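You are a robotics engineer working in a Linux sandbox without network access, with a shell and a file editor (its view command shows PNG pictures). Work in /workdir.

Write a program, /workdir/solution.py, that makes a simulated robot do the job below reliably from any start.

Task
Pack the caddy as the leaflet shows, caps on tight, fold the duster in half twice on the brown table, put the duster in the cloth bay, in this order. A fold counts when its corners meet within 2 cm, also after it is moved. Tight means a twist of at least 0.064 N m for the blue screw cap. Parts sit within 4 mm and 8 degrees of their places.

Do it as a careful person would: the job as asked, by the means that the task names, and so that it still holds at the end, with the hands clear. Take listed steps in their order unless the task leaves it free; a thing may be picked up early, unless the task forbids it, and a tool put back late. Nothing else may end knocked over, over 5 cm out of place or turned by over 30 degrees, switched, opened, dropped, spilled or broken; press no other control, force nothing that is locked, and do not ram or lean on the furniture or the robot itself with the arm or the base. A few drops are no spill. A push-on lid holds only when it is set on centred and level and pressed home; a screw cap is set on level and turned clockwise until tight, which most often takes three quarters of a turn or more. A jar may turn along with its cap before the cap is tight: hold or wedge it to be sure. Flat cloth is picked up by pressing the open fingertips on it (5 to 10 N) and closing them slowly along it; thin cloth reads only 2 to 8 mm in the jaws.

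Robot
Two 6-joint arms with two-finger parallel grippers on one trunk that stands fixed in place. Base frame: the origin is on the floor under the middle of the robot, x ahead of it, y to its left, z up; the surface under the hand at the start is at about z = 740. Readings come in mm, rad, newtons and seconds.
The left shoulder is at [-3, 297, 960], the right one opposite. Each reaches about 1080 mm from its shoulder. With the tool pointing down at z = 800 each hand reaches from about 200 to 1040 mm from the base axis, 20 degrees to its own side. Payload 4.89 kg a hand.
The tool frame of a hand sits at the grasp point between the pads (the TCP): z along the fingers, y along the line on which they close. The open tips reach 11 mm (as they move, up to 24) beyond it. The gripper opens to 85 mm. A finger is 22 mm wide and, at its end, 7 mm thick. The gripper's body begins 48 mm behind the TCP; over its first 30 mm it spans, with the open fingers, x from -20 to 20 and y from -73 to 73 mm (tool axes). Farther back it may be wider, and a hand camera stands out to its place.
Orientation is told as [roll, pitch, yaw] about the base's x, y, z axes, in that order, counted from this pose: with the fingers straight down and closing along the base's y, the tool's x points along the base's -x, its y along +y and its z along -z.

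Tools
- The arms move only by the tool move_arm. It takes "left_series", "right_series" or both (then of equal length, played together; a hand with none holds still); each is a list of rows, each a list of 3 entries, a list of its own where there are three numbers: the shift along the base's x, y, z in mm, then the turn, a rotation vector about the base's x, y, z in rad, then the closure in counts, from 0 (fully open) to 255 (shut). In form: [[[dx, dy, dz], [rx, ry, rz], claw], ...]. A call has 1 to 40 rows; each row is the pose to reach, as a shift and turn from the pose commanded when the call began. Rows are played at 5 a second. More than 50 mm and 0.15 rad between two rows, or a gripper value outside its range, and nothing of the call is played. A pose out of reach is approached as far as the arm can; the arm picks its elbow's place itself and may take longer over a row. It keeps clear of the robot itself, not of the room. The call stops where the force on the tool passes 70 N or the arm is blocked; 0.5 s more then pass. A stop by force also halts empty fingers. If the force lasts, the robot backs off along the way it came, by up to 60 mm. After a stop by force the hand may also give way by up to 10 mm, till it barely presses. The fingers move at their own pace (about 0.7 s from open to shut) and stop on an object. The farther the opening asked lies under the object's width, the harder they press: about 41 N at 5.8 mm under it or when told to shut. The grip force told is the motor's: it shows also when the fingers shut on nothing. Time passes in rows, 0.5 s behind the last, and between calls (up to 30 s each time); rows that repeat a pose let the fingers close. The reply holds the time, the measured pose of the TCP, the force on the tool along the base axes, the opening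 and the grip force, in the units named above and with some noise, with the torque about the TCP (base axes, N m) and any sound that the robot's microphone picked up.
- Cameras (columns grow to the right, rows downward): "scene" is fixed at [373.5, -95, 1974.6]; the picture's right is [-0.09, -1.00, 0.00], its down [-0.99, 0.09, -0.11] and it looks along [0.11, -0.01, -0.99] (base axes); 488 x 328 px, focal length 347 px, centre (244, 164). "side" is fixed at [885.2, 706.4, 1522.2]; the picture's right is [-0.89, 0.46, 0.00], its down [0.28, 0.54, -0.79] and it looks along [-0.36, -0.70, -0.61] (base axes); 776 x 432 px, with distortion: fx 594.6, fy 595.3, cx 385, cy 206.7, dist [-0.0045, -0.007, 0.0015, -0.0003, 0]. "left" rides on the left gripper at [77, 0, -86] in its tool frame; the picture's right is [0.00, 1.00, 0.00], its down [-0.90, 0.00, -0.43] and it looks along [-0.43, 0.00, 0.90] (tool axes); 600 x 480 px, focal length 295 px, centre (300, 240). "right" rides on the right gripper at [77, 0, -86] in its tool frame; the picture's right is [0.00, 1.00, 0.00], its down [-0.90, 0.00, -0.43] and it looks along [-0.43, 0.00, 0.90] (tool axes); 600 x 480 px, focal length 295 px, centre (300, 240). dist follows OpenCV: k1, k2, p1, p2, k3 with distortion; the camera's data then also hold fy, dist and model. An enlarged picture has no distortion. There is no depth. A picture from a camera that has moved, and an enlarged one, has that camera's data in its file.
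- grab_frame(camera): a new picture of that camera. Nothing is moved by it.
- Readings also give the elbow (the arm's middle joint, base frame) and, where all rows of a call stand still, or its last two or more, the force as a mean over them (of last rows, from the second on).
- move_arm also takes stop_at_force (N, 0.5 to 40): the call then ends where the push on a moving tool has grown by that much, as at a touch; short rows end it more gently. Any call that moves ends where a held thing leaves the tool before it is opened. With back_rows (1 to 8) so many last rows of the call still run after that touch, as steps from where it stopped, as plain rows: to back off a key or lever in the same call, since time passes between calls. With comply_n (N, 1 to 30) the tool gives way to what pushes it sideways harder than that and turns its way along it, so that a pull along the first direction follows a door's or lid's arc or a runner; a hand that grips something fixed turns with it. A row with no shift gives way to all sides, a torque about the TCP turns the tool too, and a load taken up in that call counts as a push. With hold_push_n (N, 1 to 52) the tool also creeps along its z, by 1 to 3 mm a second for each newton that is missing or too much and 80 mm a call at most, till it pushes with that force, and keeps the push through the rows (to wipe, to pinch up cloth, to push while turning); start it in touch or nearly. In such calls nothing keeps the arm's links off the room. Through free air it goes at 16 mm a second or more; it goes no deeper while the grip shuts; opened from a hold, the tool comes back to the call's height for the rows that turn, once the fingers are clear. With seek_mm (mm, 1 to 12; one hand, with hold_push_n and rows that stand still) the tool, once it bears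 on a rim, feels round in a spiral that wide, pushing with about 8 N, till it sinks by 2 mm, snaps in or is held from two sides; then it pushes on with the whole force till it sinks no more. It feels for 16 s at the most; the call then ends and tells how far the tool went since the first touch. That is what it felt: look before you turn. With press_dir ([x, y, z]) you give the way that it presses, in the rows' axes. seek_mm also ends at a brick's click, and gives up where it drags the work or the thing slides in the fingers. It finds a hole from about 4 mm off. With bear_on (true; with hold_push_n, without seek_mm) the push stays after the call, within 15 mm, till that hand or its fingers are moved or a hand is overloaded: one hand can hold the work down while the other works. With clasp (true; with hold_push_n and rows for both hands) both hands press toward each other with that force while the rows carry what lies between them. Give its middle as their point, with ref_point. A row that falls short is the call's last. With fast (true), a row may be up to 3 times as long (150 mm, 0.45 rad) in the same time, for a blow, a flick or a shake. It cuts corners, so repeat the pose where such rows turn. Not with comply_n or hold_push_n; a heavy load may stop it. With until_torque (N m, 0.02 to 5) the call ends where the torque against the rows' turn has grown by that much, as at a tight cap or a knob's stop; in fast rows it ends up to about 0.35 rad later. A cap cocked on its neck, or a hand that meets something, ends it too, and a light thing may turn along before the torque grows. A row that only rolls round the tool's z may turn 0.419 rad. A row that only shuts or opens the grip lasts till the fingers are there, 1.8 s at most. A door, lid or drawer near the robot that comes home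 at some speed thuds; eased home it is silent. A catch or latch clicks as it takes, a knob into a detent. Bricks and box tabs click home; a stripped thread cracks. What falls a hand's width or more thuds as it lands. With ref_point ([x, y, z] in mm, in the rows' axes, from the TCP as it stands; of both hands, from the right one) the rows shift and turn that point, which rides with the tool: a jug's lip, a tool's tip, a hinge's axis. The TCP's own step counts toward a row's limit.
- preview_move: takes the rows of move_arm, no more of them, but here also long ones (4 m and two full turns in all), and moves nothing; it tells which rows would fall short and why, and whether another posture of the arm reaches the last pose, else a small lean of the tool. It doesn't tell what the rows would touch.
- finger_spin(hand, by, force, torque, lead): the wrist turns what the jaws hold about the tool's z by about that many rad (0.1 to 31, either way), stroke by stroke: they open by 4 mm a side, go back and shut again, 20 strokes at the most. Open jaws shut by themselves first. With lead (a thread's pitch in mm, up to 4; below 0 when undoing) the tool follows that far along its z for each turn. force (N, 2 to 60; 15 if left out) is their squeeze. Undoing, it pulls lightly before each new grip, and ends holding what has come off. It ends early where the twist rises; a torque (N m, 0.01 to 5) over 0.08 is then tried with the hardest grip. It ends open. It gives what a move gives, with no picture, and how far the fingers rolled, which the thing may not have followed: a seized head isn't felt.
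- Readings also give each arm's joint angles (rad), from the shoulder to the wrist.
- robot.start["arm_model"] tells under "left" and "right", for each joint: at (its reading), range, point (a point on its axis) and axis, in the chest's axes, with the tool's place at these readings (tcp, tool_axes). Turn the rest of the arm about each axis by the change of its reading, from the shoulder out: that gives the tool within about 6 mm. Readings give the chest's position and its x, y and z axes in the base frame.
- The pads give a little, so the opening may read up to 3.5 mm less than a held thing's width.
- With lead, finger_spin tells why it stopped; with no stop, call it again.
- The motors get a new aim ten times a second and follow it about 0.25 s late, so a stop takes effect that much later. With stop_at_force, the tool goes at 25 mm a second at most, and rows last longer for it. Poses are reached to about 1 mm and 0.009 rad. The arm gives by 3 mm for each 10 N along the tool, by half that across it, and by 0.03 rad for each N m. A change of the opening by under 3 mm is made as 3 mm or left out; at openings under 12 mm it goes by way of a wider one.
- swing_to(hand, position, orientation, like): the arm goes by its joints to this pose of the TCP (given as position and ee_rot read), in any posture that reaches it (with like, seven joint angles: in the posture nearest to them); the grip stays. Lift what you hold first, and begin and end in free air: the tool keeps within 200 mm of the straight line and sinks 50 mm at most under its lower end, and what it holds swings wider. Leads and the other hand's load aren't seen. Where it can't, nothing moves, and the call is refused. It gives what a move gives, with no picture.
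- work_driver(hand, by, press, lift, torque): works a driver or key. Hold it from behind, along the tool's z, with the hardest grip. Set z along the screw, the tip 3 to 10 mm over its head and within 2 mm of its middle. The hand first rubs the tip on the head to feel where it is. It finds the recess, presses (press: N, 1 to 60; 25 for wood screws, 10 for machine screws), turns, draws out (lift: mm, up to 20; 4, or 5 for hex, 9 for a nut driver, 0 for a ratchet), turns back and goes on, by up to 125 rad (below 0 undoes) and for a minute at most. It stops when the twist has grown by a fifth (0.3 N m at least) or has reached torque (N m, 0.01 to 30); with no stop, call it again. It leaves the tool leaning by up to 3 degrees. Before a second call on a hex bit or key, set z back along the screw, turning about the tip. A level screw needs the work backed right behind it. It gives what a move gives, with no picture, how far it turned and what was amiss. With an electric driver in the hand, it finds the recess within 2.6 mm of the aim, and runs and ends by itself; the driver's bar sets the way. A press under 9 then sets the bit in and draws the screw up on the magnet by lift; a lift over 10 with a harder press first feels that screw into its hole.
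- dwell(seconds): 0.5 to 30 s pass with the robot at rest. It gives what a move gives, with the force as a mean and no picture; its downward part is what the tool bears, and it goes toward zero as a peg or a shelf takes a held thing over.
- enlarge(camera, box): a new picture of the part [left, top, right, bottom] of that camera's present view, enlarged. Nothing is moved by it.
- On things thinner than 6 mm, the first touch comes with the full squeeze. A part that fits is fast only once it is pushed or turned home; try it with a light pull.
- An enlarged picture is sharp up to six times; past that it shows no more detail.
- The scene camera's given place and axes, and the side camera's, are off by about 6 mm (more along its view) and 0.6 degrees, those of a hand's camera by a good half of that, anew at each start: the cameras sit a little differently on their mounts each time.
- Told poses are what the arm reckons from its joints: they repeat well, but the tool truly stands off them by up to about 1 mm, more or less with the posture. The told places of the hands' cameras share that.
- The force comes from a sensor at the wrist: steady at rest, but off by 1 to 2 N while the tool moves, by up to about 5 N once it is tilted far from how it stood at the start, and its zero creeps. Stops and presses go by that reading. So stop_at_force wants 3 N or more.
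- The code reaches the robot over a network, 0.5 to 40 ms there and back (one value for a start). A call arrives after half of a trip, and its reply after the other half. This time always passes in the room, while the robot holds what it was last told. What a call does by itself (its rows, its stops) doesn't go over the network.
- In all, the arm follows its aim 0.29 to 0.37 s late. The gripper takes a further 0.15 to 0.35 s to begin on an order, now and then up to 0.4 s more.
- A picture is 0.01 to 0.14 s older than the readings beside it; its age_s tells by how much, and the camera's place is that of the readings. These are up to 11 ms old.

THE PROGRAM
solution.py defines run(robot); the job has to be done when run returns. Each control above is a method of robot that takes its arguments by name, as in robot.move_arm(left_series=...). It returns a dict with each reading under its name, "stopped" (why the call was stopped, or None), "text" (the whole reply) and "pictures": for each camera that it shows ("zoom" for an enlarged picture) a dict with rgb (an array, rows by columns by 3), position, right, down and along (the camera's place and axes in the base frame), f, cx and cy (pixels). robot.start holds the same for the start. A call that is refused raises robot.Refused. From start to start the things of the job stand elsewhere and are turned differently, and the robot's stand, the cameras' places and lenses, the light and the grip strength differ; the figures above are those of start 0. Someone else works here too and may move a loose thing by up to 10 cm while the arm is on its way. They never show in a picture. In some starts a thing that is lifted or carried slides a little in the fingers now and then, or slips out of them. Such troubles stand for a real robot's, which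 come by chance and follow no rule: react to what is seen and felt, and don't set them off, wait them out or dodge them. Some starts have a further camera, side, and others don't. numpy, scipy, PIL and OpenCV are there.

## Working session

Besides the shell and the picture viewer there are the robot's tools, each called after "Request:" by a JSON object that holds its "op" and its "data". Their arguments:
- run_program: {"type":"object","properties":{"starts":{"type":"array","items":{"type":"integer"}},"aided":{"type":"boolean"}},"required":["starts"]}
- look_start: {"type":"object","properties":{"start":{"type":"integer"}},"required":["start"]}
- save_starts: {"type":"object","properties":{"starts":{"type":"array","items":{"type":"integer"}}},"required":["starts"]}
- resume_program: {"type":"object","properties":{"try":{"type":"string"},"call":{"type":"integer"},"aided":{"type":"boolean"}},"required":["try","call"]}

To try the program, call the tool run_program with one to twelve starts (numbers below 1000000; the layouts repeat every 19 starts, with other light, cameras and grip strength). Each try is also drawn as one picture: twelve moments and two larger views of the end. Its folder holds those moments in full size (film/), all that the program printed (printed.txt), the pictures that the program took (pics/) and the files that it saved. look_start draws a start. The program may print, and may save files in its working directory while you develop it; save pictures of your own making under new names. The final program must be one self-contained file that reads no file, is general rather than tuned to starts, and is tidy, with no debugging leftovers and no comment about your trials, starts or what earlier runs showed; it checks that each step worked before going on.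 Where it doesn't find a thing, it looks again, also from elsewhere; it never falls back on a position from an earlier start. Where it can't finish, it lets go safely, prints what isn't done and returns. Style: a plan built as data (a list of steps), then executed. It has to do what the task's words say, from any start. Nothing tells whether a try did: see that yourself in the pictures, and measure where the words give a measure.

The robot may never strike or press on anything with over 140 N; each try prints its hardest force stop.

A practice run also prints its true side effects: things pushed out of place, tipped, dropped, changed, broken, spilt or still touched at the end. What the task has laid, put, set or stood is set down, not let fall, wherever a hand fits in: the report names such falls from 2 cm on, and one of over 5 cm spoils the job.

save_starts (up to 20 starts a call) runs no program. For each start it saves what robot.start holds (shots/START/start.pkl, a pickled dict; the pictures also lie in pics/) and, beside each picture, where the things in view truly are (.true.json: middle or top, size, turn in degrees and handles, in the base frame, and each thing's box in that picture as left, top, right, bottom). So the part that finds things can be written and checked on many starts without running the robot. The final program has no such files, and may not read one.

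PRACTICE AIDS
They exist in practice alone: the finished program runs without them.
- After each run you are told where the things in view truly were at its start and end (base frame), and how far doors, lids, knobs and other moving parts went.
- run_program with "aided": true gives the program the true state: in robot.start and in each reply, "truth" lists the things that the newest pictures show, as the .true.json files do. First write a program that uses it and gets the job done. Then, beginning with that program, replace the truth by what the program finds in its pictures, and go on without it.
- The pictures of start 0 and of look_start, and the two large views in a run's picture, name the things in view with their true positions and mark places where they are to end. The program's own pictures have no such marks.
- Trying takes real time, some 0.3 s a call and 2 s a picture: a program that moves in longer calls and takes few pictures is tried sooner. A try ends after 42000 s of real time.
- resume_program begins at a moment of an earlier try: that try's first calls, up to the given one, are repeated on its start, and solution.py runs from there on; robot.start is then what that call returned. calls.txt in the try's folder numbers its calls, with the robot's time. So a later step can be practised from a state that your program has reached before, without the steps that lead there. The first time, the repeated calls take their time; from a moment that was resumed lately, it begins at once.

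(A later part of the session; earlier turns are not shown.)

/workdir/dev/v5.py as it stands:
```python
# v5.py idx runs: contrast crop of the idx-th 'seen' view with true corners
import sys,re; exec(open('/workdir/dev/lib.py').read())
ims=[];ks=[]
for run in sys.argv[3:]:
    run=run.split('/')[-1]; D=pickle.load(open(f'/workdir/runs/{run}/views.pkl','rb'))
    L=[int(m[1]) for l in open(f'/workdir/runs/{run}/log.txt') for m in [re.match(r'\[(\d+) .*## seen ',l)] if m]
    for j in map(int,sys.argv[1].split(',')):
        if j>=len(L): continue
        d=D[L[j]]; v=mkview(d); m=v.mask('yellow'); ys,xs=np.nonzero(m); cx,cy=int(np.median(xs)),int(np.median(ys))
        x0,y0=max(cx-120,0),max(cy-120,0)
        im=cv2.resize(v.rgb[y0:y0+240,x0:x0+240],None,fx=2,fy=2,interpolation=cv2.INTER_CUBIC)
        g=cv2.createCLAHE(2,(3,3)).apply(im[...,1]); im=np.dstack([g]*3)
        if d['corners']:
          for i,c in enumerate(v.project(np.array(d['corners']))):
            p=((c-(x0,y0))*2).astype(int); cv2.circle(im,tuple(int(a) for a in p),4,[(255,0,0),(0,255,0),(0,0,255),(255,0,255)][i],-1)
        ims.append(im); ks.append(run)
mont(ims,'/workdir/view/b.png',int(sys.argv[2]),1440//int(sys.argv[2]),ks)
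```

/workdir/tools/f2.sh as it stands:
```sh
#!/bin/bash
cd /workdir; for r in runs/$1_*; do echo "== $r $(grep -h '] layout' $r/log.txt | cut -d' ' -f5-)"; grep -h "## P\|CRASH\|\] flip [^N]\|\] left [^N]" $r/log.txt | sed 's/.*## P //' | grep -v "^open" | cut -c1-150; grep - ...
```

Request:
{"op": "run_program", "data": {"starts": [0,1,2,3,4,9,10,12], "aided": true}}

```text
start 0: the program ran to its end; ended at 216 s after 73 calls; force stops 0; side effects: kit cloth is still touched; picture: runs/037_start0/film.png
truly, at the start (base frame, mm): dropper bottle middle [524.0, -175.0, 785.0], turned 159.0 degrees; red spray can middle [521.0, -246.0, 793.0], turned -53.0 degrees; dust blower middle [550.0, -386.0, 796.0], turned -77.0 degrees; polish jar middle [549.0, -483.0, 764.0], turned -93.0 degrees; swab tube middle [526.0, -563.0, 778.0], turned -131.0 degrees; soft dusting brush middle [442.0, -434.0, 759.0], turned -2.0 degrees; stiff flux brush middle [478.0, -435.0, 759.0], turned -2.0 degrees; blue screw cap middle [465.0, -153.0, 750.0], turned -114.0 degrees; red snap cap middle [433.0, -266.0, 755.0], turned -157.0 degrees; green push cap middle [587.0, -145.0, 748.0], turned 104.0 degrees; duster middle [630.0, 72.0, 741.0], its own corners [[440.0, 213.0, 742.0], [489.0, -107.0, 741.0], [809.0, -63.0, 741.0], [760.0, 256.0, 741.0]], 100% lying open; brown table top [744.0, -170.0, 740.0], turned -90.0 degrees; cloth bay top [709.0, -283.0, 746.0], turned -90.0 degrees; brush rest middle [461.0, -420.0, 749.0], turned -92.0 degrees; teal caddy middle [709.0, -360.0, 766.0], turned -90.0 degrees; label middle [652.0, 375.0, 815.0], turned -90.0 degrees
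truly, at the end (base frame, mm): dropper bottle middle [524.0, -175.0, 785.0], turned 159.0 degrees; red spray can middle [521.0, -246.0, 793.0], turned -53.0 degrees; dust blower middle [550.0, -386.0, 796.0], turned -77.0 degrees; polish jar middle [549.0, -483.0, 764.0], turned -93.0 degrees; swab tube middle [526.0, -563.0, 778.0], turned -131.0 degrees; soft dusting brush middle [442.0, -434.0, 759.0], turned -2.0 degrees; stiff flux brush middle [478.0, -435.0, 759.0], turned -2.0 degrees; blue screw cap middle [465.0, -153.0, 750.0], turned -114.0 degrees; red snap cap middle [433.0, -266.0, 755.0], turned -157.0 degrees; green push cap middle [587.0, -145.0, 748.0], turned 104.0 degrees; duster middle [457.0, -50.0, 754.0], its own corners [[414.0, -139.0, 815.0], [373.0, -78.0, 735.0], [372.0, -85.0, 742.0], [404.0, -138.0, 808.0]], 27% lying open; brown table top [744.0, -170.0, 740.0], turned -90.0 degrees; cloth bay top [709.0, -283.0, 746.0], turned -90.0 degrees; brush rest middle [461.0, -420.0, 749.0], turned -92.0 degrees; mailer right front ear middle [467.0, 589.0, 741.0], turned to -0.0 degrees (shut 90.0, open 0.0); wire reel middle [504.0, 395.0, 750.0], turned -90.0 degrees
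truly, parts that move: mailer right front ear turns from 90 (shut) to 0 (open) degrees: -0 at the start, -0 to -0 on the way, -0 at the end; mailer right inner wall turns from 90 (shut) to 0 (open) degrees: 0 at the start, 0 to 0 on the way, 0 at the end

start 1: the program ran to its end; ended at 218 s after 73 calls; force stops 0; side effects: kit cloth is still touched; picture: runs/037_start1/film.png
truly, at the start (base frame, mm): dropper bottle middle [515.0, -220.0, 785.0], turned 104.0 degrees; red spray can middle [499.0, -285.0, 793.0], turned -97.0 degrees; dust blower middle [504.0, -374.0, 796.0], turned -99.0 degrees; polish jar middle [503.0, -467.0, 764.0], turned -89.0 degrees; swab tube middle [515.0, -548.0, 778.0], turned -178.0 degrees; soft dusting brush middle [380.0, -454.0, 759.0], turned 5.0 degrees; stiff flux brush middle [416.0, -451.0, 759.0], turned 5.0 degrees; blue screw cap middle [461.0, -177.0, 750.0], turned -1.0 degrees; red snap cap middle [403.0, -265.0, 755.0], turned -92.0 degrees; green push cap middle [402.0, -334.0, 748.0], turned 150.0 degrees; duster middle [589.0, 70.0, 741.0], its own corners [[439.0, 253.0, 742.0], [410.0, -69.0, 741.0], [731.0, -105.0, 741.0], [760.0, 216.0, 741.0]], 100% lying open; brown table top [694.0, -170.0, 740.0], turned -90.0 degrees; cloth bay top [659.0, -283.0, 746.0], turned -90.0 degrees; brush rest middle [397.0, -438.0, 749.0], turned -85.0 degrees; teal caddy middle [659.0, -360.0, 766.0], turned -90.0 degrees; label middle [602.0, 375.0, 815.0], turned -90.0 degrees
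truly, at the end (base frame, mm): dropper bottle middle [515.0, -220.0, 785.0], turned 104.0 degrees; red spray can middle [499.0, -285.0, 793.0], turned -97.0 degrees; dust blower middle [504.0, -374.0, 796.0], turned -99.0 degrees; polish jar middle [503.0, -467.0, 764.0], turned -89.0 degrees; swab tube middle [515.0, -548.0, 778.0], turned -178.0 degrees; soft dusting brush middle [380.0, -454.0, 759.0], turned 5.0 degrees; stiff flux brush middle [416.0, -451.0, 759.0], turned 5.0 degrees; blue screw cap middle [461.0, -177.0, 750.0], turned -1.0 degrees; red snap cap middle [403.0, -265.0, 755.0], turned -92.0 degrees; green push cap middle [402.0, -334.0, 748.0], turned 150.0 degrees; duster middle [408.0, -70.0, 753.0], its own corners [[354.0, -123.0, 804.0], [333.0, -133.0, 740.0], [352.0, -126.0, 805.0], [348.0, -132.0, 809.0]], 25% lying open; brown table top [694.0, -170.0, 740.0], turned -90.0 degrees; cloth bay top [659.0, -283.0, 746.0], turned -90.0 degrees; brush rest middle [397.0, -438.0, 749.0], turned -85.0 degrees; mailer right front ear middle [417.0, 589.0, 741.0], turned to -0.0 degrees (shut 90.0, open 0.0); mailer right inner wall middle [506.0, 511.0, 741.0], turned to 0.0 degrees (shut 90.0, open 0.0)
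truly, parts that move: mailer right inner wall turns from 90 (shut) to 0 (open) degrees: 0 at the start, 0 to 0 on the way, 0 at the end; mailer right wall top turns from 90 (shut) to 0 (open) degrees: 0 at the start, 0 to 0 on the way, 0 at the end; mailer right outer wall turns from 90 (shut) to 0 (open) degrees: -0 at the start, -0 to -0 on the way, -0 at the end; mailer right front ear turns from 90 (shut) to 0 (open) degrees: -0 at the start, -0 to -0 on the way, -0 at the end

start 2: the program ran to its end; ended at 216 s after 73 calls; force stops 0; side effects: kit cloth is still touched; picture: runs/037_start2/film.png
truly, at the start (base frame, mm): dropper bottle middle [447.0, -169.0, 785.0], turned -148.0 degrees; red spray can middle [425.0, -260.0, 793.0], turned -79.0 degrees; dust blower middle [445.0, -377.0, 796.0], turned -66.0 degrees; polish jar middle [442.0, -506.0, 764.0], turned -73.0 degrees; swab tube middle [500.0, -574.0, 778.0], turned 102.0 degrees; soft dusting brush middle [337.0, -445.0, 759.0], turned 5.0 degrees; stiff flux brush middle [373.0, -442.0, 759.0], turned 5.0 degrees; blue screw cap middle [382.0, -158.0, 750.0], turned 176.0 degrees; red snap cap middle [341.0, -270.0, 755.0], turned -101.0 degrees; green push cap middle [371.0, -337.0, 748.0], turned -84.0 degrees; duster middle [538.0, 67.0, 741.0], its own corners [[350.0, 212.0, 742.0], [394.0, -109.0, 741.0], [715.0, -72.0, 741.0], [671.0, 249.0, 741.0]], 100% lying open; brown table top [644.0, -170.0, 740.0], turned -90.0 degrees; cloth bay top [609.0, -283.0, 746.0], turned -90.0 degrees; brush rest middle [355.0, -428.0, 749.0], turned -85.0 degrees; teal caddy middle [609.0, -360.0, 766.0], turned -90.0 degrees; cleaning kit leaflet middle [859.0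, -245.0, 873.0], turned -87.0 degrees
truly, at the end (base frame, mm): dropper bottle middle [447.0, -169.0, 785.0], turned -148.0 degrees; red spray can middle [425.0, -260.0, 793.0], turned -79.0 degrees; dust blower middle [445.0, -377.0, 796.0], turned -66.0 degrees; polish jar middle [442.0, -506.0, 764.0], turned -73.0 degrees; swab tube middle [500.0, -574.0, 778.0], turned 102.0 degrees; soft dusting brush middle [337.0, -445.0, 759.0], turned 5.0 degrees; stiff flux brush middle [373.0, -442.0, 759.0], turned 5.0 degrees; blue screw cap middle [382.0, -158.0, 750.0], turned 176.0 degrees; red snap cap middle [341.0, -270.0, 755.0], turned -101.0 degrees; green push cap middle [371.0, -337.0, 748.0], turned -84.0 degrees; duster middle [365.0, -65.0, 757.0], its own corners [[308.0, -71.0, 776.0], [307.0, -117.0, 801.0], [307.0, -125.0, 814.0], [305.0, -125.0, 817.0]], 24% lying open; brown table top [644.0, -170.0, 740.0], turned -90.0 degrees; cloth bay top [609.0, -283.0, 746.0], turned -90.0 degrees; brush rest middle [355.0, -428.0, 749.0], turned -85.0 degrees; label middle [552.0, 375.0, 815.0], turned -90.0 degrees; mailer right inner wall middle [456.0, 511.0, 741.0], turned to 0.0 degrees (shut 90.0, open 0.0)
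truly, parts that move: mailer right inner wall turns from 90 (shut) to 0 (open) degrees: 0 at the start, 0 to 0 on the way, 0 at the end; mailer right wall top turns from 90 (shut) to 0 (open) degrees: 0 at the start, 0 to 0 on the way, 0 at the end

start 3: the program ran to its end; ended at 224 s after 72 calls; force stops 0; side effects: kit cloth is still touched; picture: runs/037_start3/film.png
truly, at the start (base frame, mm): dropper bottle middle [615.0, -258.0, 785.0], turned -92.0 degrees; red spray can middle [586.0, -331.0, 793.0], turned -90.0 degrees; dust blower middle [604.0, -444.0, 796.0], turned -102.0 degrees; polish jar middle [602.0, -536.0, 764.0], turned -87.0 degrees; swab tube middle [499.0, -617.0, 778.0], turned -28.0 degrees; soft dusting brush middle [486.0, -509.0, 759.0], turned 0.0 degrees; stiff flux brush middle [522.0, -509.0, 759.0], turned 0.0 degrees; blue screw cap middle [699.0, -194.0, 750.0], turned -167.0 degrees; red snap cap middle [510.0, -319.0, 755.0], turned 51.0 degrees; green push cap middle [527.0, -398.0, 748.0], turned 42.0 degrees; duster middle [707.0, -5.0, 741.0], its own corners [[530.0, 153.0, 742.0], [550.0, -170.0, 741.0], [873.0, -156.0, 741.0], [853.0, 166.0, 741.0]], 100% lying open; brown table top [794.0, -220.0, 740.0], turned -90.0 degrees; cloth bay top [759.0, -333.0, 746.0], turned -90.0 degrees; brush rest middle [505.0, -494.0, 749.0], turned -90.0 degrees; label middle [702.0, 325.0, 815.0], turned -90.0 degrees; wire reel middle [554.0, 345.0, 750.0], turned -90.0 degrees
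truly, at the end (base frame, mm): dropper bottle middle [615.0, -258.0, 785.0], turned -92.0 degrees; red spray can middle [586.0, -331.0, 793.0], turned -90.0 degrees; dust blower middle [604.0, -444.0, 796.0], turned -102.0 degrees; polish jar middle [602.0, -536.0, 764.0], turned -87.0 degrees; swab tube middle [499.0, -617.0, 778.0], turned -28.0 degrees; soft dusting brush middle [486.0, -509.0, 759.0], turned 0.0 degrees; stiff flux brush middle [522.0, -509.0, 759.0], turned 0.0 degrees; blue screw cap middle [699.0, -194.0, 750.0], turned -167.0 degrees; red snap cap middle [510.0, -319.0, 755.0], turned 51.0 degrees; green push cap middle [527.0, -398.0, 748.0], turned 42.0 degrees; duster middle [516.0, -109.0, 752.0], its own corners [[447.0, -133.0, 795.0], [427.0, -128.0, 740.0], [420.0, -130.0, 744.0], [449.0, -191.0, 819.0]], 28% lying open; brown table top [794.0, -220.0, 740.0], turned -90.0 degrees; cloth bay top [759.0, -333.0, 746.0], turned -90.0 degrees; brush rest middle [505.0, -494.0, 749.0], turned -90.0 degrees; mailer right front ear middle [517.0, 539.0, 741.0], turned to -0.0 degrees (shut 90.0, open 0.0); mailer front wall middle [516.0, 660.0, 741.0], turned to 0.0 degrees (shut 90.0, open 0.0)
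truly, parts that move: mailer right front ear turns from 90 (shut) to 0 (open) degrees: -0 at the start, -0 to -0 on the way, -0 at the end; mailer front wall turns from 90 (shut) to 0 (open) degrees: 0 at the start, 0 to 0 on the way, 0 at the end; mailer right outer wall turns from 90 (shut) to 0 (open) degrees: -0 at the start, -0 to -0 on the way, -0 at the end

start 4: the program ran to its end; ended at 148 s after 43 calls; force stops 0; side effects: none; picture: runs/037_start4/film.png
truly, at the start (base frame, mm): dropper bottle middle [474.0, -166.0, 785.0], turned 12.0 degrees; red spray can middle [602.0, -267.0, 793.0], turned -123.0 degrees; dust blower middle [589.0, -367.0, 796.0], turned -97.0 degrees; polish jar middle [593.0, -482.0, 764.0], turned -112.0 degrees; swab tube middle [577.0, -556.0, 778.0], turned -37.0 degrees; soft dusting brush middle [494.0, -460.0, 759.0], turned 0.0 degrees; stiff flux brush middle [530.0, -460.0, 759.0], turned 0.0 degrees; blue screw cap middle [538.0, -230.0, 750.0], turned 104.0 degrees; red snap cap middle [593.0, -157.0, 755.0], turned -96.0 degrees; green push cap middle [526.0, -328.0, 748.0], turned -92.0 degrees; duster middle [669.0, 82.0, 741.0], its own corners [[504.0, 251.0, 742.0], [503.0, -72.0, 741.0], [826.0, -80.0, 741.0], [827.0, 243.0, 741.0]], 100% lying open; brown table top [794.0, -170.0, 740.0], turned -90.0 degrees; cloth bay top [759.0, -283.0, 746.0], turned -90.0 degrees; brush rest middle [513.0, -445.0, 749.0], turned -90.0 degrees; teal caddy middle [759.0, -360.0, 766.0], turned -90.0 degrees
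truly, at the end (base frame, mm): dropper bottle middle [474.0, -166.0, 785.0], turned 12.0 degrees; red spray can middle [602.0, -267.0, 793.0], turned -123.0 degrees; dust blower middle [589.0, -367.0, 796.0], turned -97.0 degrees; polish jar middle [593.0, -482.0, 764.0], turned -112.0 degrees; swab tube middle [577.0, -556.0, 778.0], turned -37.0 degrees; soft dusting brush middle [494.0, -460.0, 759.0], turned 0.0 degrees; stiff flux brush middle [530.0, -460.0, 759.0], turned 0.0 degrees; blue screw cap middle [538.0, -230.0, 750.0], turned 104.0 degrees; red snap cap middle [593.0, -157.0, 755.0], turned -96.0 degrees; green push cap middle [526.0, -328.0, 748.0], turned -92.0 degrees; duster middle [505.0, 76.0, 742.0], its own corners [[430.0, 243.0, 740.0], [430.0, -80.0, 739.0], [421.0, -80.0, 746.0], [429.0, 237.0, 752.0]], 53% lying open; brown table top [794.0, -170.0, 740.0], turned -90.0 degrees; cloth bay top [759.0, -283.0, 746.0], turned -90.0 degrees; wire reel middle [554.0, 395.0, 750.0], turned -90.0 degrees; label middle [702.0, 375.0, 815.0], turned -90.0 degrees; label feeder middle [745.0, 375.0, 777.0], turned -90.0 degrees
truly, parts that move: mailer right inner wall turns from 90 (shut) to 0 (open) degrees: 0 at the start, 0 to 0 on the way, 0 at the end; mailer right wall top turns from 90 (shut) to 0 (open) degrees: 0 at the start, 0 to 0 on the way, 0 at the end
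CRASH Failed('no free way for the hand')

start 9: the program ran to its end; ended at 215 s after 71 calls; force stops 0; side effects: kit cloth is still touched; picture: runs/037_start9/film.png
truly, at the start (base frame, mm): dropper bottle middle [526.0, -212.0, 785.0], turned 101.0 degrees; red spray can middle [600.0, -306.0, 793.0], turned -70.0 degrees; dust blower middle [604.0, -468.0, 796.0], turned -93.0 degrees; polish jar middle [600.0, -553.0, 764.0], turned -98.0 degrees; swab tube middle [502.0, -616.0, 778.0], turned 142.0 degrees; soft dusting brush middle [486.0, -494.0, 759.0], turned 4.0 degrees; stiff flux brush middle [522.0, -492.0, 759.0], turned 4.0 degrees; blue screw cap middle [605.0, -238.0, 750.0], turned 103.0 degrees; red snap cap middle [521.0, -309.0, 755.0], turned -9.0 degrees; green push cap middle [643.0, -632.0, 748.0], turned -140.0 degrees; duster middle [713.0, 30.0, 741.0], its own corners [[529.0, 179.0, 742.0], [564.0, -142.0, 741.0], [886.0, -113.0, 741.0], [851.0, 208.0, 741.0]], 100% lying open; brown table top [794.0, -220.0, 740.0], turned -90.0 degrees; cloth bay top [759.0, -333.0, 746.0], turned -90.0 degrees; brush rest middle [504.0, -478.0, 749.0], turned -86.0 degrees; teal caddy middle [759.0, -410.0, 766.0], turned -90.0 degrees
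truly, at the end (base frame, mm): dropper bottle middle [526.0, -212.0, 785.0], turned 101.0 degrees; red spray can middle [600.0, -306.0, 793.0], turned -70.0 degrees; dust blower middle [604.0, -468.0, 796.0], turned -93.0 degrees; polish jar middle [600.0, -553.0, 764.0], turned -98.0 degrees; swab tube middle [502.0, -616.0, 778.0], turned 142.0 degrees; soft dusting brush middle [486.0, -494.0, 759.0], turned 4.0 degrees; stiff flux brush middle [522.0, -492.0, 759.0], turned 4.0 degrees; blue screw cap middle [605.0, -238.0, 750.0], turned 103.0 degrees; red snap cap middle [521.0, -309.0, 755.0], turned -9.0 degrees; green push cap middle [643.0, -632.0, 748.0], turned -140.0 degrees; duster middle [507.0, -113.0, 756.0], its own corners [[462.0, -171.0, 815.0], [460.0, -170.0, 811.0], [459.0, -174.0, 816.0], [465.0, -177.0, 818.0]], 24% lying open; brown table top [794.0, -220.0, 740.0], turned -90.0 degrees; cloth bay top [759.0, -333.0, 746.0], turned -90.0 degrees; brush rest middle [504.0, -478.0, 749.0], turned -86.0 degrees; mailer right front ear middle [517.0, 539.0, 741.0], turned to -0.0 degrees (shut 90.0, open 0.0); mailer front wall middle [516.0, 660.0, 741.0], turned to 0.0 degrees (shut 90.0, open 0.0)
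truly, parts that move: mailer right front ear turns from 90 (shut) to 0 (open) degrees: -0 at the start, -0 to -0 on the way, -0 at the end; mailer front wall turns from 90 (shut) to 0 (open) degrees: 0 at the start, 0 to 0 on the way, 0 at the end; mailer right outer wall turns from 90 (shut) to 0 (open) degrees: -0 at the start, -0 to -0 on the way, -0 at the end

start 10: the program ran to its end; ended at 215 s after 74 calls; force stops 0; side effects: kit cloth is still touched; picture: runs/037_start10/film.png
truly, at the start (base frame, mm): dropper bottle middle [426.0, -310.0, 785.0], turned -79.0 degrees; red spray can middle [434.0, -378.0, 793.0], turned -79.0 degrees; dust blower middle [431.0, -478.0, 796.0], turned -79.0 degrees; polish jar middle [352.0, -247.0, 764.0], turned 94.0 degrees; swab tube middle [491.0, -689.0, 778.0], turned -55.0 degrees; soft dusting brush middle [352.0, -608.0, 759.0], turned -13.0 degrees; stiff flux brush middle [387.0, -616.0, 759.0], turned -13.0 degrees; blue screw cap middle [494.0, -236.0, 750.0], turned 42.0 degrees; red snap cap middle [349.0, -320.0, 755.0], turned -10.0 degrees; green push cap middle [335.0, -394.0, 748.0], turned -100.0 degrees; duster middle [554.0, -30.0, 741.0], its own corners [[378.0, 128.0, 742.0], [397.0, -195.0, 741.0], [720.0, -182.0, 741.0], [701.0, 141.0, 741.0]], 100% lying open; brown table top [644.0, -270.0, 740.0], turned -90.0 degrees; cloth bay top [609.0, -383.0, 746.0], turned -90.0 degrees; brush rest middle [373.0, -597.0, 749.0], turned -103.0 degrees; teal caddy middle [609.0, -460.0, 766.0], turned -90.0 degrees; label middle [552.0, 275.0, 815.0], turned -90.0 degrees
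truly, at the end (base frame, mm): dropper bottle middle [426.0, -310.0, 785.0], turned -79.0 degrees; red spray can middle [434.0, -378.0, 793.0], turned -79.0 degrees; dust blower middle [431.0, -478.0, 796.0], turned -79.0 degrees; polish jar middle [352.0, -247.0, 764.0], turned 94.0 degrees; swab tube middle [491.0, -689.0, 778.0], turned -55.0 degrees; soft dusting brush middle [352.0, -608.0, 759.0], turned -13.0 degrees; stiff flux brush middle [387.0, -616.0, 759.0], turned -13.0 degrees; blue screw cap middle [494.0, -236.0, 750.0], turned 42.0 degrees; red snap cap middle [349.0, -320.0, 755.0], turned -10.0 degrees; green push cap middle [335.0, -394.0, 748.0], turned -100.0 degrees; duster middle [358.0, -163.0, 753.0], its own corners [[314.0, -227.0, 828.0], [282.0, -221.0, 737.0], [284.0, -233.0, 744.0], [303.0, -214.0, 803.0]], 26% lying open; brown table top [644.0, -270.0, 740.0], turned -90.0 degrees; cloth bay top [609.0, -383.0, 746.0], turned -90.0 degrees; mailer right outer wall middle [456.0, 480.0, 741.0], turned to -0.0 degrees (shut 90.0, open 0.0); mailer right front ear middle [367.0, 489.0, 741.0], turned to -0.0 degrees (shut 90.0, open 0.0); mailer right wall top middle [456.0, 445.0, 741.0], turned to 0.0 degrees (shut 90.0, open 0.0)
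truly, parts that move: mailer right outer wall turns from 90 (shut) to 0 (open) degrees: -0 at the start, -0 to -0 on the way, -0 at the end; mailer right front ear turns from 90 (shut) to 0 (open) degrees: -0 at the start, -0 to -0 on the way, -0 at the end; mailer right wall top turns from 90 (shut) to 0 (open) degrees: 0 at the start, 0 to 0 on the way, 0 at the end

start 12: the program ran to its end; ended at 223 s after 73 calls; force stops 0; side effects: kit cloth is still touched; picture: runs/037_start12/film.png
truly, at the start (base frame, mm): dropper bottle middle [580.0, -298.0, 785.0], turned -116.0 degrees; red spray can middle [547.0, -405.0, 793.0], turned -128.0 degrees; dust blower middle [590.0, -515.0, 796.0], turned -100.0 degrees; polish jar middle [600.0, -629.0, 764.0], turned 131.0 degrees; swab tube middle [560.0, -739.0, 778.0], turned 141.0 degrees; soft dusting brush middle [481.0, -615.0, 759.0], turned 6.0 degrees; stiff flux brush middle [517.0, -611.0, 759.0], turned 6.0 degrees; blue screw cap middle [519.0, -305.0, 750.0], turned -83.0 degrees; red snap cap middle [492.0, -727.0, 755.0], turned -5.0 degrees; green push cap middle [498.0, -472.0, 748.0], turned -100.0 degrees; duster middle [683.0, -79.0, 741.0], its own corners [[513.0, 85.0, 742.0], [521.0, -238.0, 741.0], [844.0, -237.0, 741.0], [837.0, 86.0, 741.0]], 100% lying open; brown table top [794.0, -320.0, 740.0], turned -90.0 degrees; cloth bay top [759.0, -433.0, 746.0], turned -90.0 degrees; label middle [702.0, 225.0, 815.0], turned -90.0 degrees; wire reel middle [554.0, 245.0, 750.0], turned -90.0 degrees; label feeder middle [745.0, 225.0, 777.0], turned -90.0 degrees
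truly, at the end (base frame, mm): dropper bottle middle [579.0, -306.0, 785.0], turned -117.0 degrees; red spray can middle [547.0, -405.0, 793.0], turned -128.0 degrees; dust blower middle [590.0, -515.0, 796.0], turned -100.0 degrees; polish jar middle [600.0, -629.0, 764.0], turned 131.0 degrees; swab tube middle [560.0, -739.0, 778.0], turned 141.0 degrees; soft dusting brush middle [481.0, -615.0, 759.0], turned 6.0 degrees; stiff flux brush middle [517.0, -611.0, 759.0], turned 6.0 degrees; blue screw cap middle [519.0, -305.0, 750.0], turned -83.0 degrees; red snap cap middle [492.0, -727.0, 755.0], turned -5.0 degrees; green push cap middle [498.0, -472.0, 748.0], turned -100.0 degrees; duster middle [511.0, -216.0, 757.0], its own corners [[461.0, -275.0, 815.0], [466.0, -274.0, 811.0], [459.0, -276.0, 815.0], [461.0, -280.0, 818.0]], 24% lying open; brown table top [794.0, -320.0, 740.0], turned -90.0 degrees; cloth bay top [759.0, -433.0, 746.0], turned -90.0 degrees; brush rest middle [498.0, -598.0, 749.0], turned -84.0 degrees; mailer front wall middle [516.0, 560.0, 741.0], turned to 0.0 degrees (shut 90.0, open 0.0); mailer right front ear middle [517.0, 439.0, 741.0], turned to -0.0 degrees (shut 90.0, open 0.0)
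truly, parts that move: mailer right front ear turns from 90 (shut) to 0 (open) degrees: -0 at the start, -0 to -0 on the way, -0 at the end; mailer right inner wall turns from 90 (shut) to 0 (open) degrees: 0 at the start, 0 to 0 on the way, 0 at the end; mailer right outer wall turns from 90 (shut) to 0 (open) degrees: -0 at the start, -0 to -0 on the way, -0 at the end; mailer right wall top turns from 90 (shut) to 0 (open) degrees: 0 at the start, 0 to 0 on the way, 0 at the end; mailer front wall turns from 90 (shut) to 0 (open) degrees: 0 at the start, 0 to 0 on the way, 0 at the end
```

```bash
cd /workdir; tools/f2.sh 037 | sed 's/left hand would fall short:/L/; s/every row is in reach/ok/' | awk '/^preview/{printf "%s ", substr($0,9,14); next}1'; grep -h "out of reach" runs/037*/log.txt | grep -v preview | cut -c1-170; python dev/v5.py 3 4 runs/037_*
```

```text
== runs/037_start0 {}
pinch tip (48,274,3) c0 (13,277,29) c3 (7,276,36) c1 (2,5,-3) c2 (3,-1,10) w 3.10 2.40
10 ok 25 ok 40 ok down tip (48,46,15) c0 (13,47,42) c3 (6,43,49) c1 (2,5,-1) c2 (2,-2,2) w 3.10 2.40
swept tip (47,-3,14) c0 (11,-4,16) c3 (-1,-15,28) c1 (0,5,-1) c2 (0,-2,3) w 18.00 17.60
seen 3d 28 c1 [-333,287,-5] rel [[0,-7,0],[-2,-28,-4],[5,-16,13]] top 779 open 0.25 w 84.50
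lifted 3d 109 c1 [-333,284,-5] rel [[-1,-7,7],[31,-60,73],[41,-61,80]] top 816 open 0.27 w 7.20
== runs/037_start1 {'lean': (5, 30)}
pinch tip (46,274,2) c0 (14,286,4) c3 (2,274,32) c1 (3,2,0) c2 (4,-9,9) w 3.00 4.40
10 ok 25 ok 40 ok down tip (47,43,15) c0 (16,55,17) c3 (4,47,44) c1 (2,3,-2) c2 (3,-8,3) w 3.00 3.00
swept tip (46,-7,14) c0 (6,9,20) c3 (-5,-20,17) c1 (-3,7,-2) c2 (-5,-5,2) w 18.10 17.80
seen 3d 29 c1 [-333,290,-4] rel [[-1,-13,2],[-6,-28,-3],[3,-7,12]] top 764 open 0.28 w 85.10
lifted 3d 71 c1 [-324,228,1] rel [[19,7,65],[15,1,69],[21,10,64]] top 815 open 0.25 w 5.20
== runs/037_start10 {'lean': (0, 30)}
pinch tip (47,275,1) c0 (13,293,11) c3 (6,278,40) c1 (1,2,0) c2 (2,-4,9) w 3.50 2.40
10 ok 25 ok 40 ok down tip (48,49,15) c0 (11,64,24) c3 (7,46,54) c1 (1,2,-2) c2 (1,-4,3) w 3.50 2.40
swept tip (48,-2,14) c0 (8,8,27) c3 (-6,-6,-9) c1 (-5,5,-11) c2 (-7,-1,-10) w 18.50 18.50
seen 3d 35 c1 [-338,291,-12] rel [[-3,-7,1],[-2,-12,2],[10,-13,31]] top 768 open 0.27 w 84.50
lifted 3d 97 c1 [-327,240,-3] rel [[2,-12,7],[21,7,66],[32,-6,91]] top 828 open 0.26 w 7.30
== runs/037_start12 {'lean': (15, 15)}
pinch tip (42,278,4) c0 (13,299,9) c3 (12,301,11) c1 (2,4,1) c2 (-3,2,12) w 2.90 5.10
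10 ok 25 ok 40 L row 16, 1 down tip (43,52,15) c0 (12,72,16) c3 (13,75,17) c1 (4,-1,1) c2 (-2,-5,3) w 2.90 2.60
swept tip (42,2,14) c0 (-1,0,17) c3 (-1,-5,18) c1 (1,-1,1) c2 (-5,-4,3) w 17.90 18.20
seen 3d 18 c1 [-326,276,1] rel [[-7,-2,2],[-3,-3,17],[-1,3,16]] top 762 open 0.28 w 85.10
lifted 3d 10 c1 [-293,237,71] rel [[-7,-2,4],[-5,-6,7],[-5,-1,4]] top 818 open 0.24 w 3.50
== runs/037_start2 {}
pinch tip (48,275,2) c0 (17,290,11) c3 (15,278,41) c1 (4,1,1) c2 (4,-6,9) w 8.40 5.20
10 ok 25 ok 40 ok down tip (50,48,16) c0 (18,60,6) c3 (19,38,52) c1 (4,0,0) c2 (5,-8,4) w 8.40 2.40
swept tip (50,-3,16) c0 (31,59,6) c3 (-2,-6,-1) c1 (0,1,-3) c2 (-1,-5,-3) w 17.50 18.50
seen 3d 75 c1 [-331,283,-3] rel [[0,-8,0],[-1,-9,2],[31,59,9]] top 768 open 0.28 w 84.70
lifted 3d 68 c1 [-301,243,61] rel [[0,-8,13],[-2,-8,16],[1,46,-25]] top 817 open 0.24 w 3.10
== runs/037_start3 {'inset': 42}
pinch tip (36,279,2) c0 (1,288,3) c3 (2,294,15) c1 (0,2,1) c2 (-5,0,11) w 6.30 3.70
10 ok 25 ok 40 ok down tip (37,54,15) c0 (2,61,14) c3 (5,69,29) c1 (0,2,0) c2 (-7,0,3) w 4.80 3.30
swept tip (36,3,13) c0 (-5,39,16) c3 (-7,9,32) c1 (-6,5,-1) c2 (-13,5,0) w 17.80 18.50
seen 3d 62 c1 [-333,286,-1] rel [[-7,-1,1],[-6,-30,1],[0,29,20]] top 771 open 0.27 w 85.10
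lifted 3d 103 c1 [-332,282,1] rel [[-7,-2,4],[22,-63,79],[20,-5,55]] top 819 open 0.28 w 1.90
== runs/037_start4 {'W': 54, 'sweep': 60}
[43 148s] CRASH Traceback (most recent call last):
== runs/037_start9 {'lean': (12, 20)}
pinch tip (47,277,3) c0 (9,296,12) c3 (11,297,13) c1 (1,4,0) c2 (2,1,12) w 8.10 4.80
10 ok 25 ok 40 ok down tip (48,51,15) c0 (5,60,8) c3 (7,64,20) c1 (0,0,0) c2 (0,-3,3) w 8.10 3.00
swept tip (48,0,15) c0 (4,2,15) c3 (7,-5,12) c1 (0,0,-2) c2 (0,-3,3) w 18.10 18.10
seen 3d 22 c1 [-331,279,-2] rel [[-1,-4,4],[6,-6,14],[4,5,21]] top 765 open 0.28 w 84.70
lifted 3d 11 c1 [-299,240,71] rel [[-1,-4,5],[5,-7,7],[2,-1,4]] top 818 open 0.24 w 4.10
```

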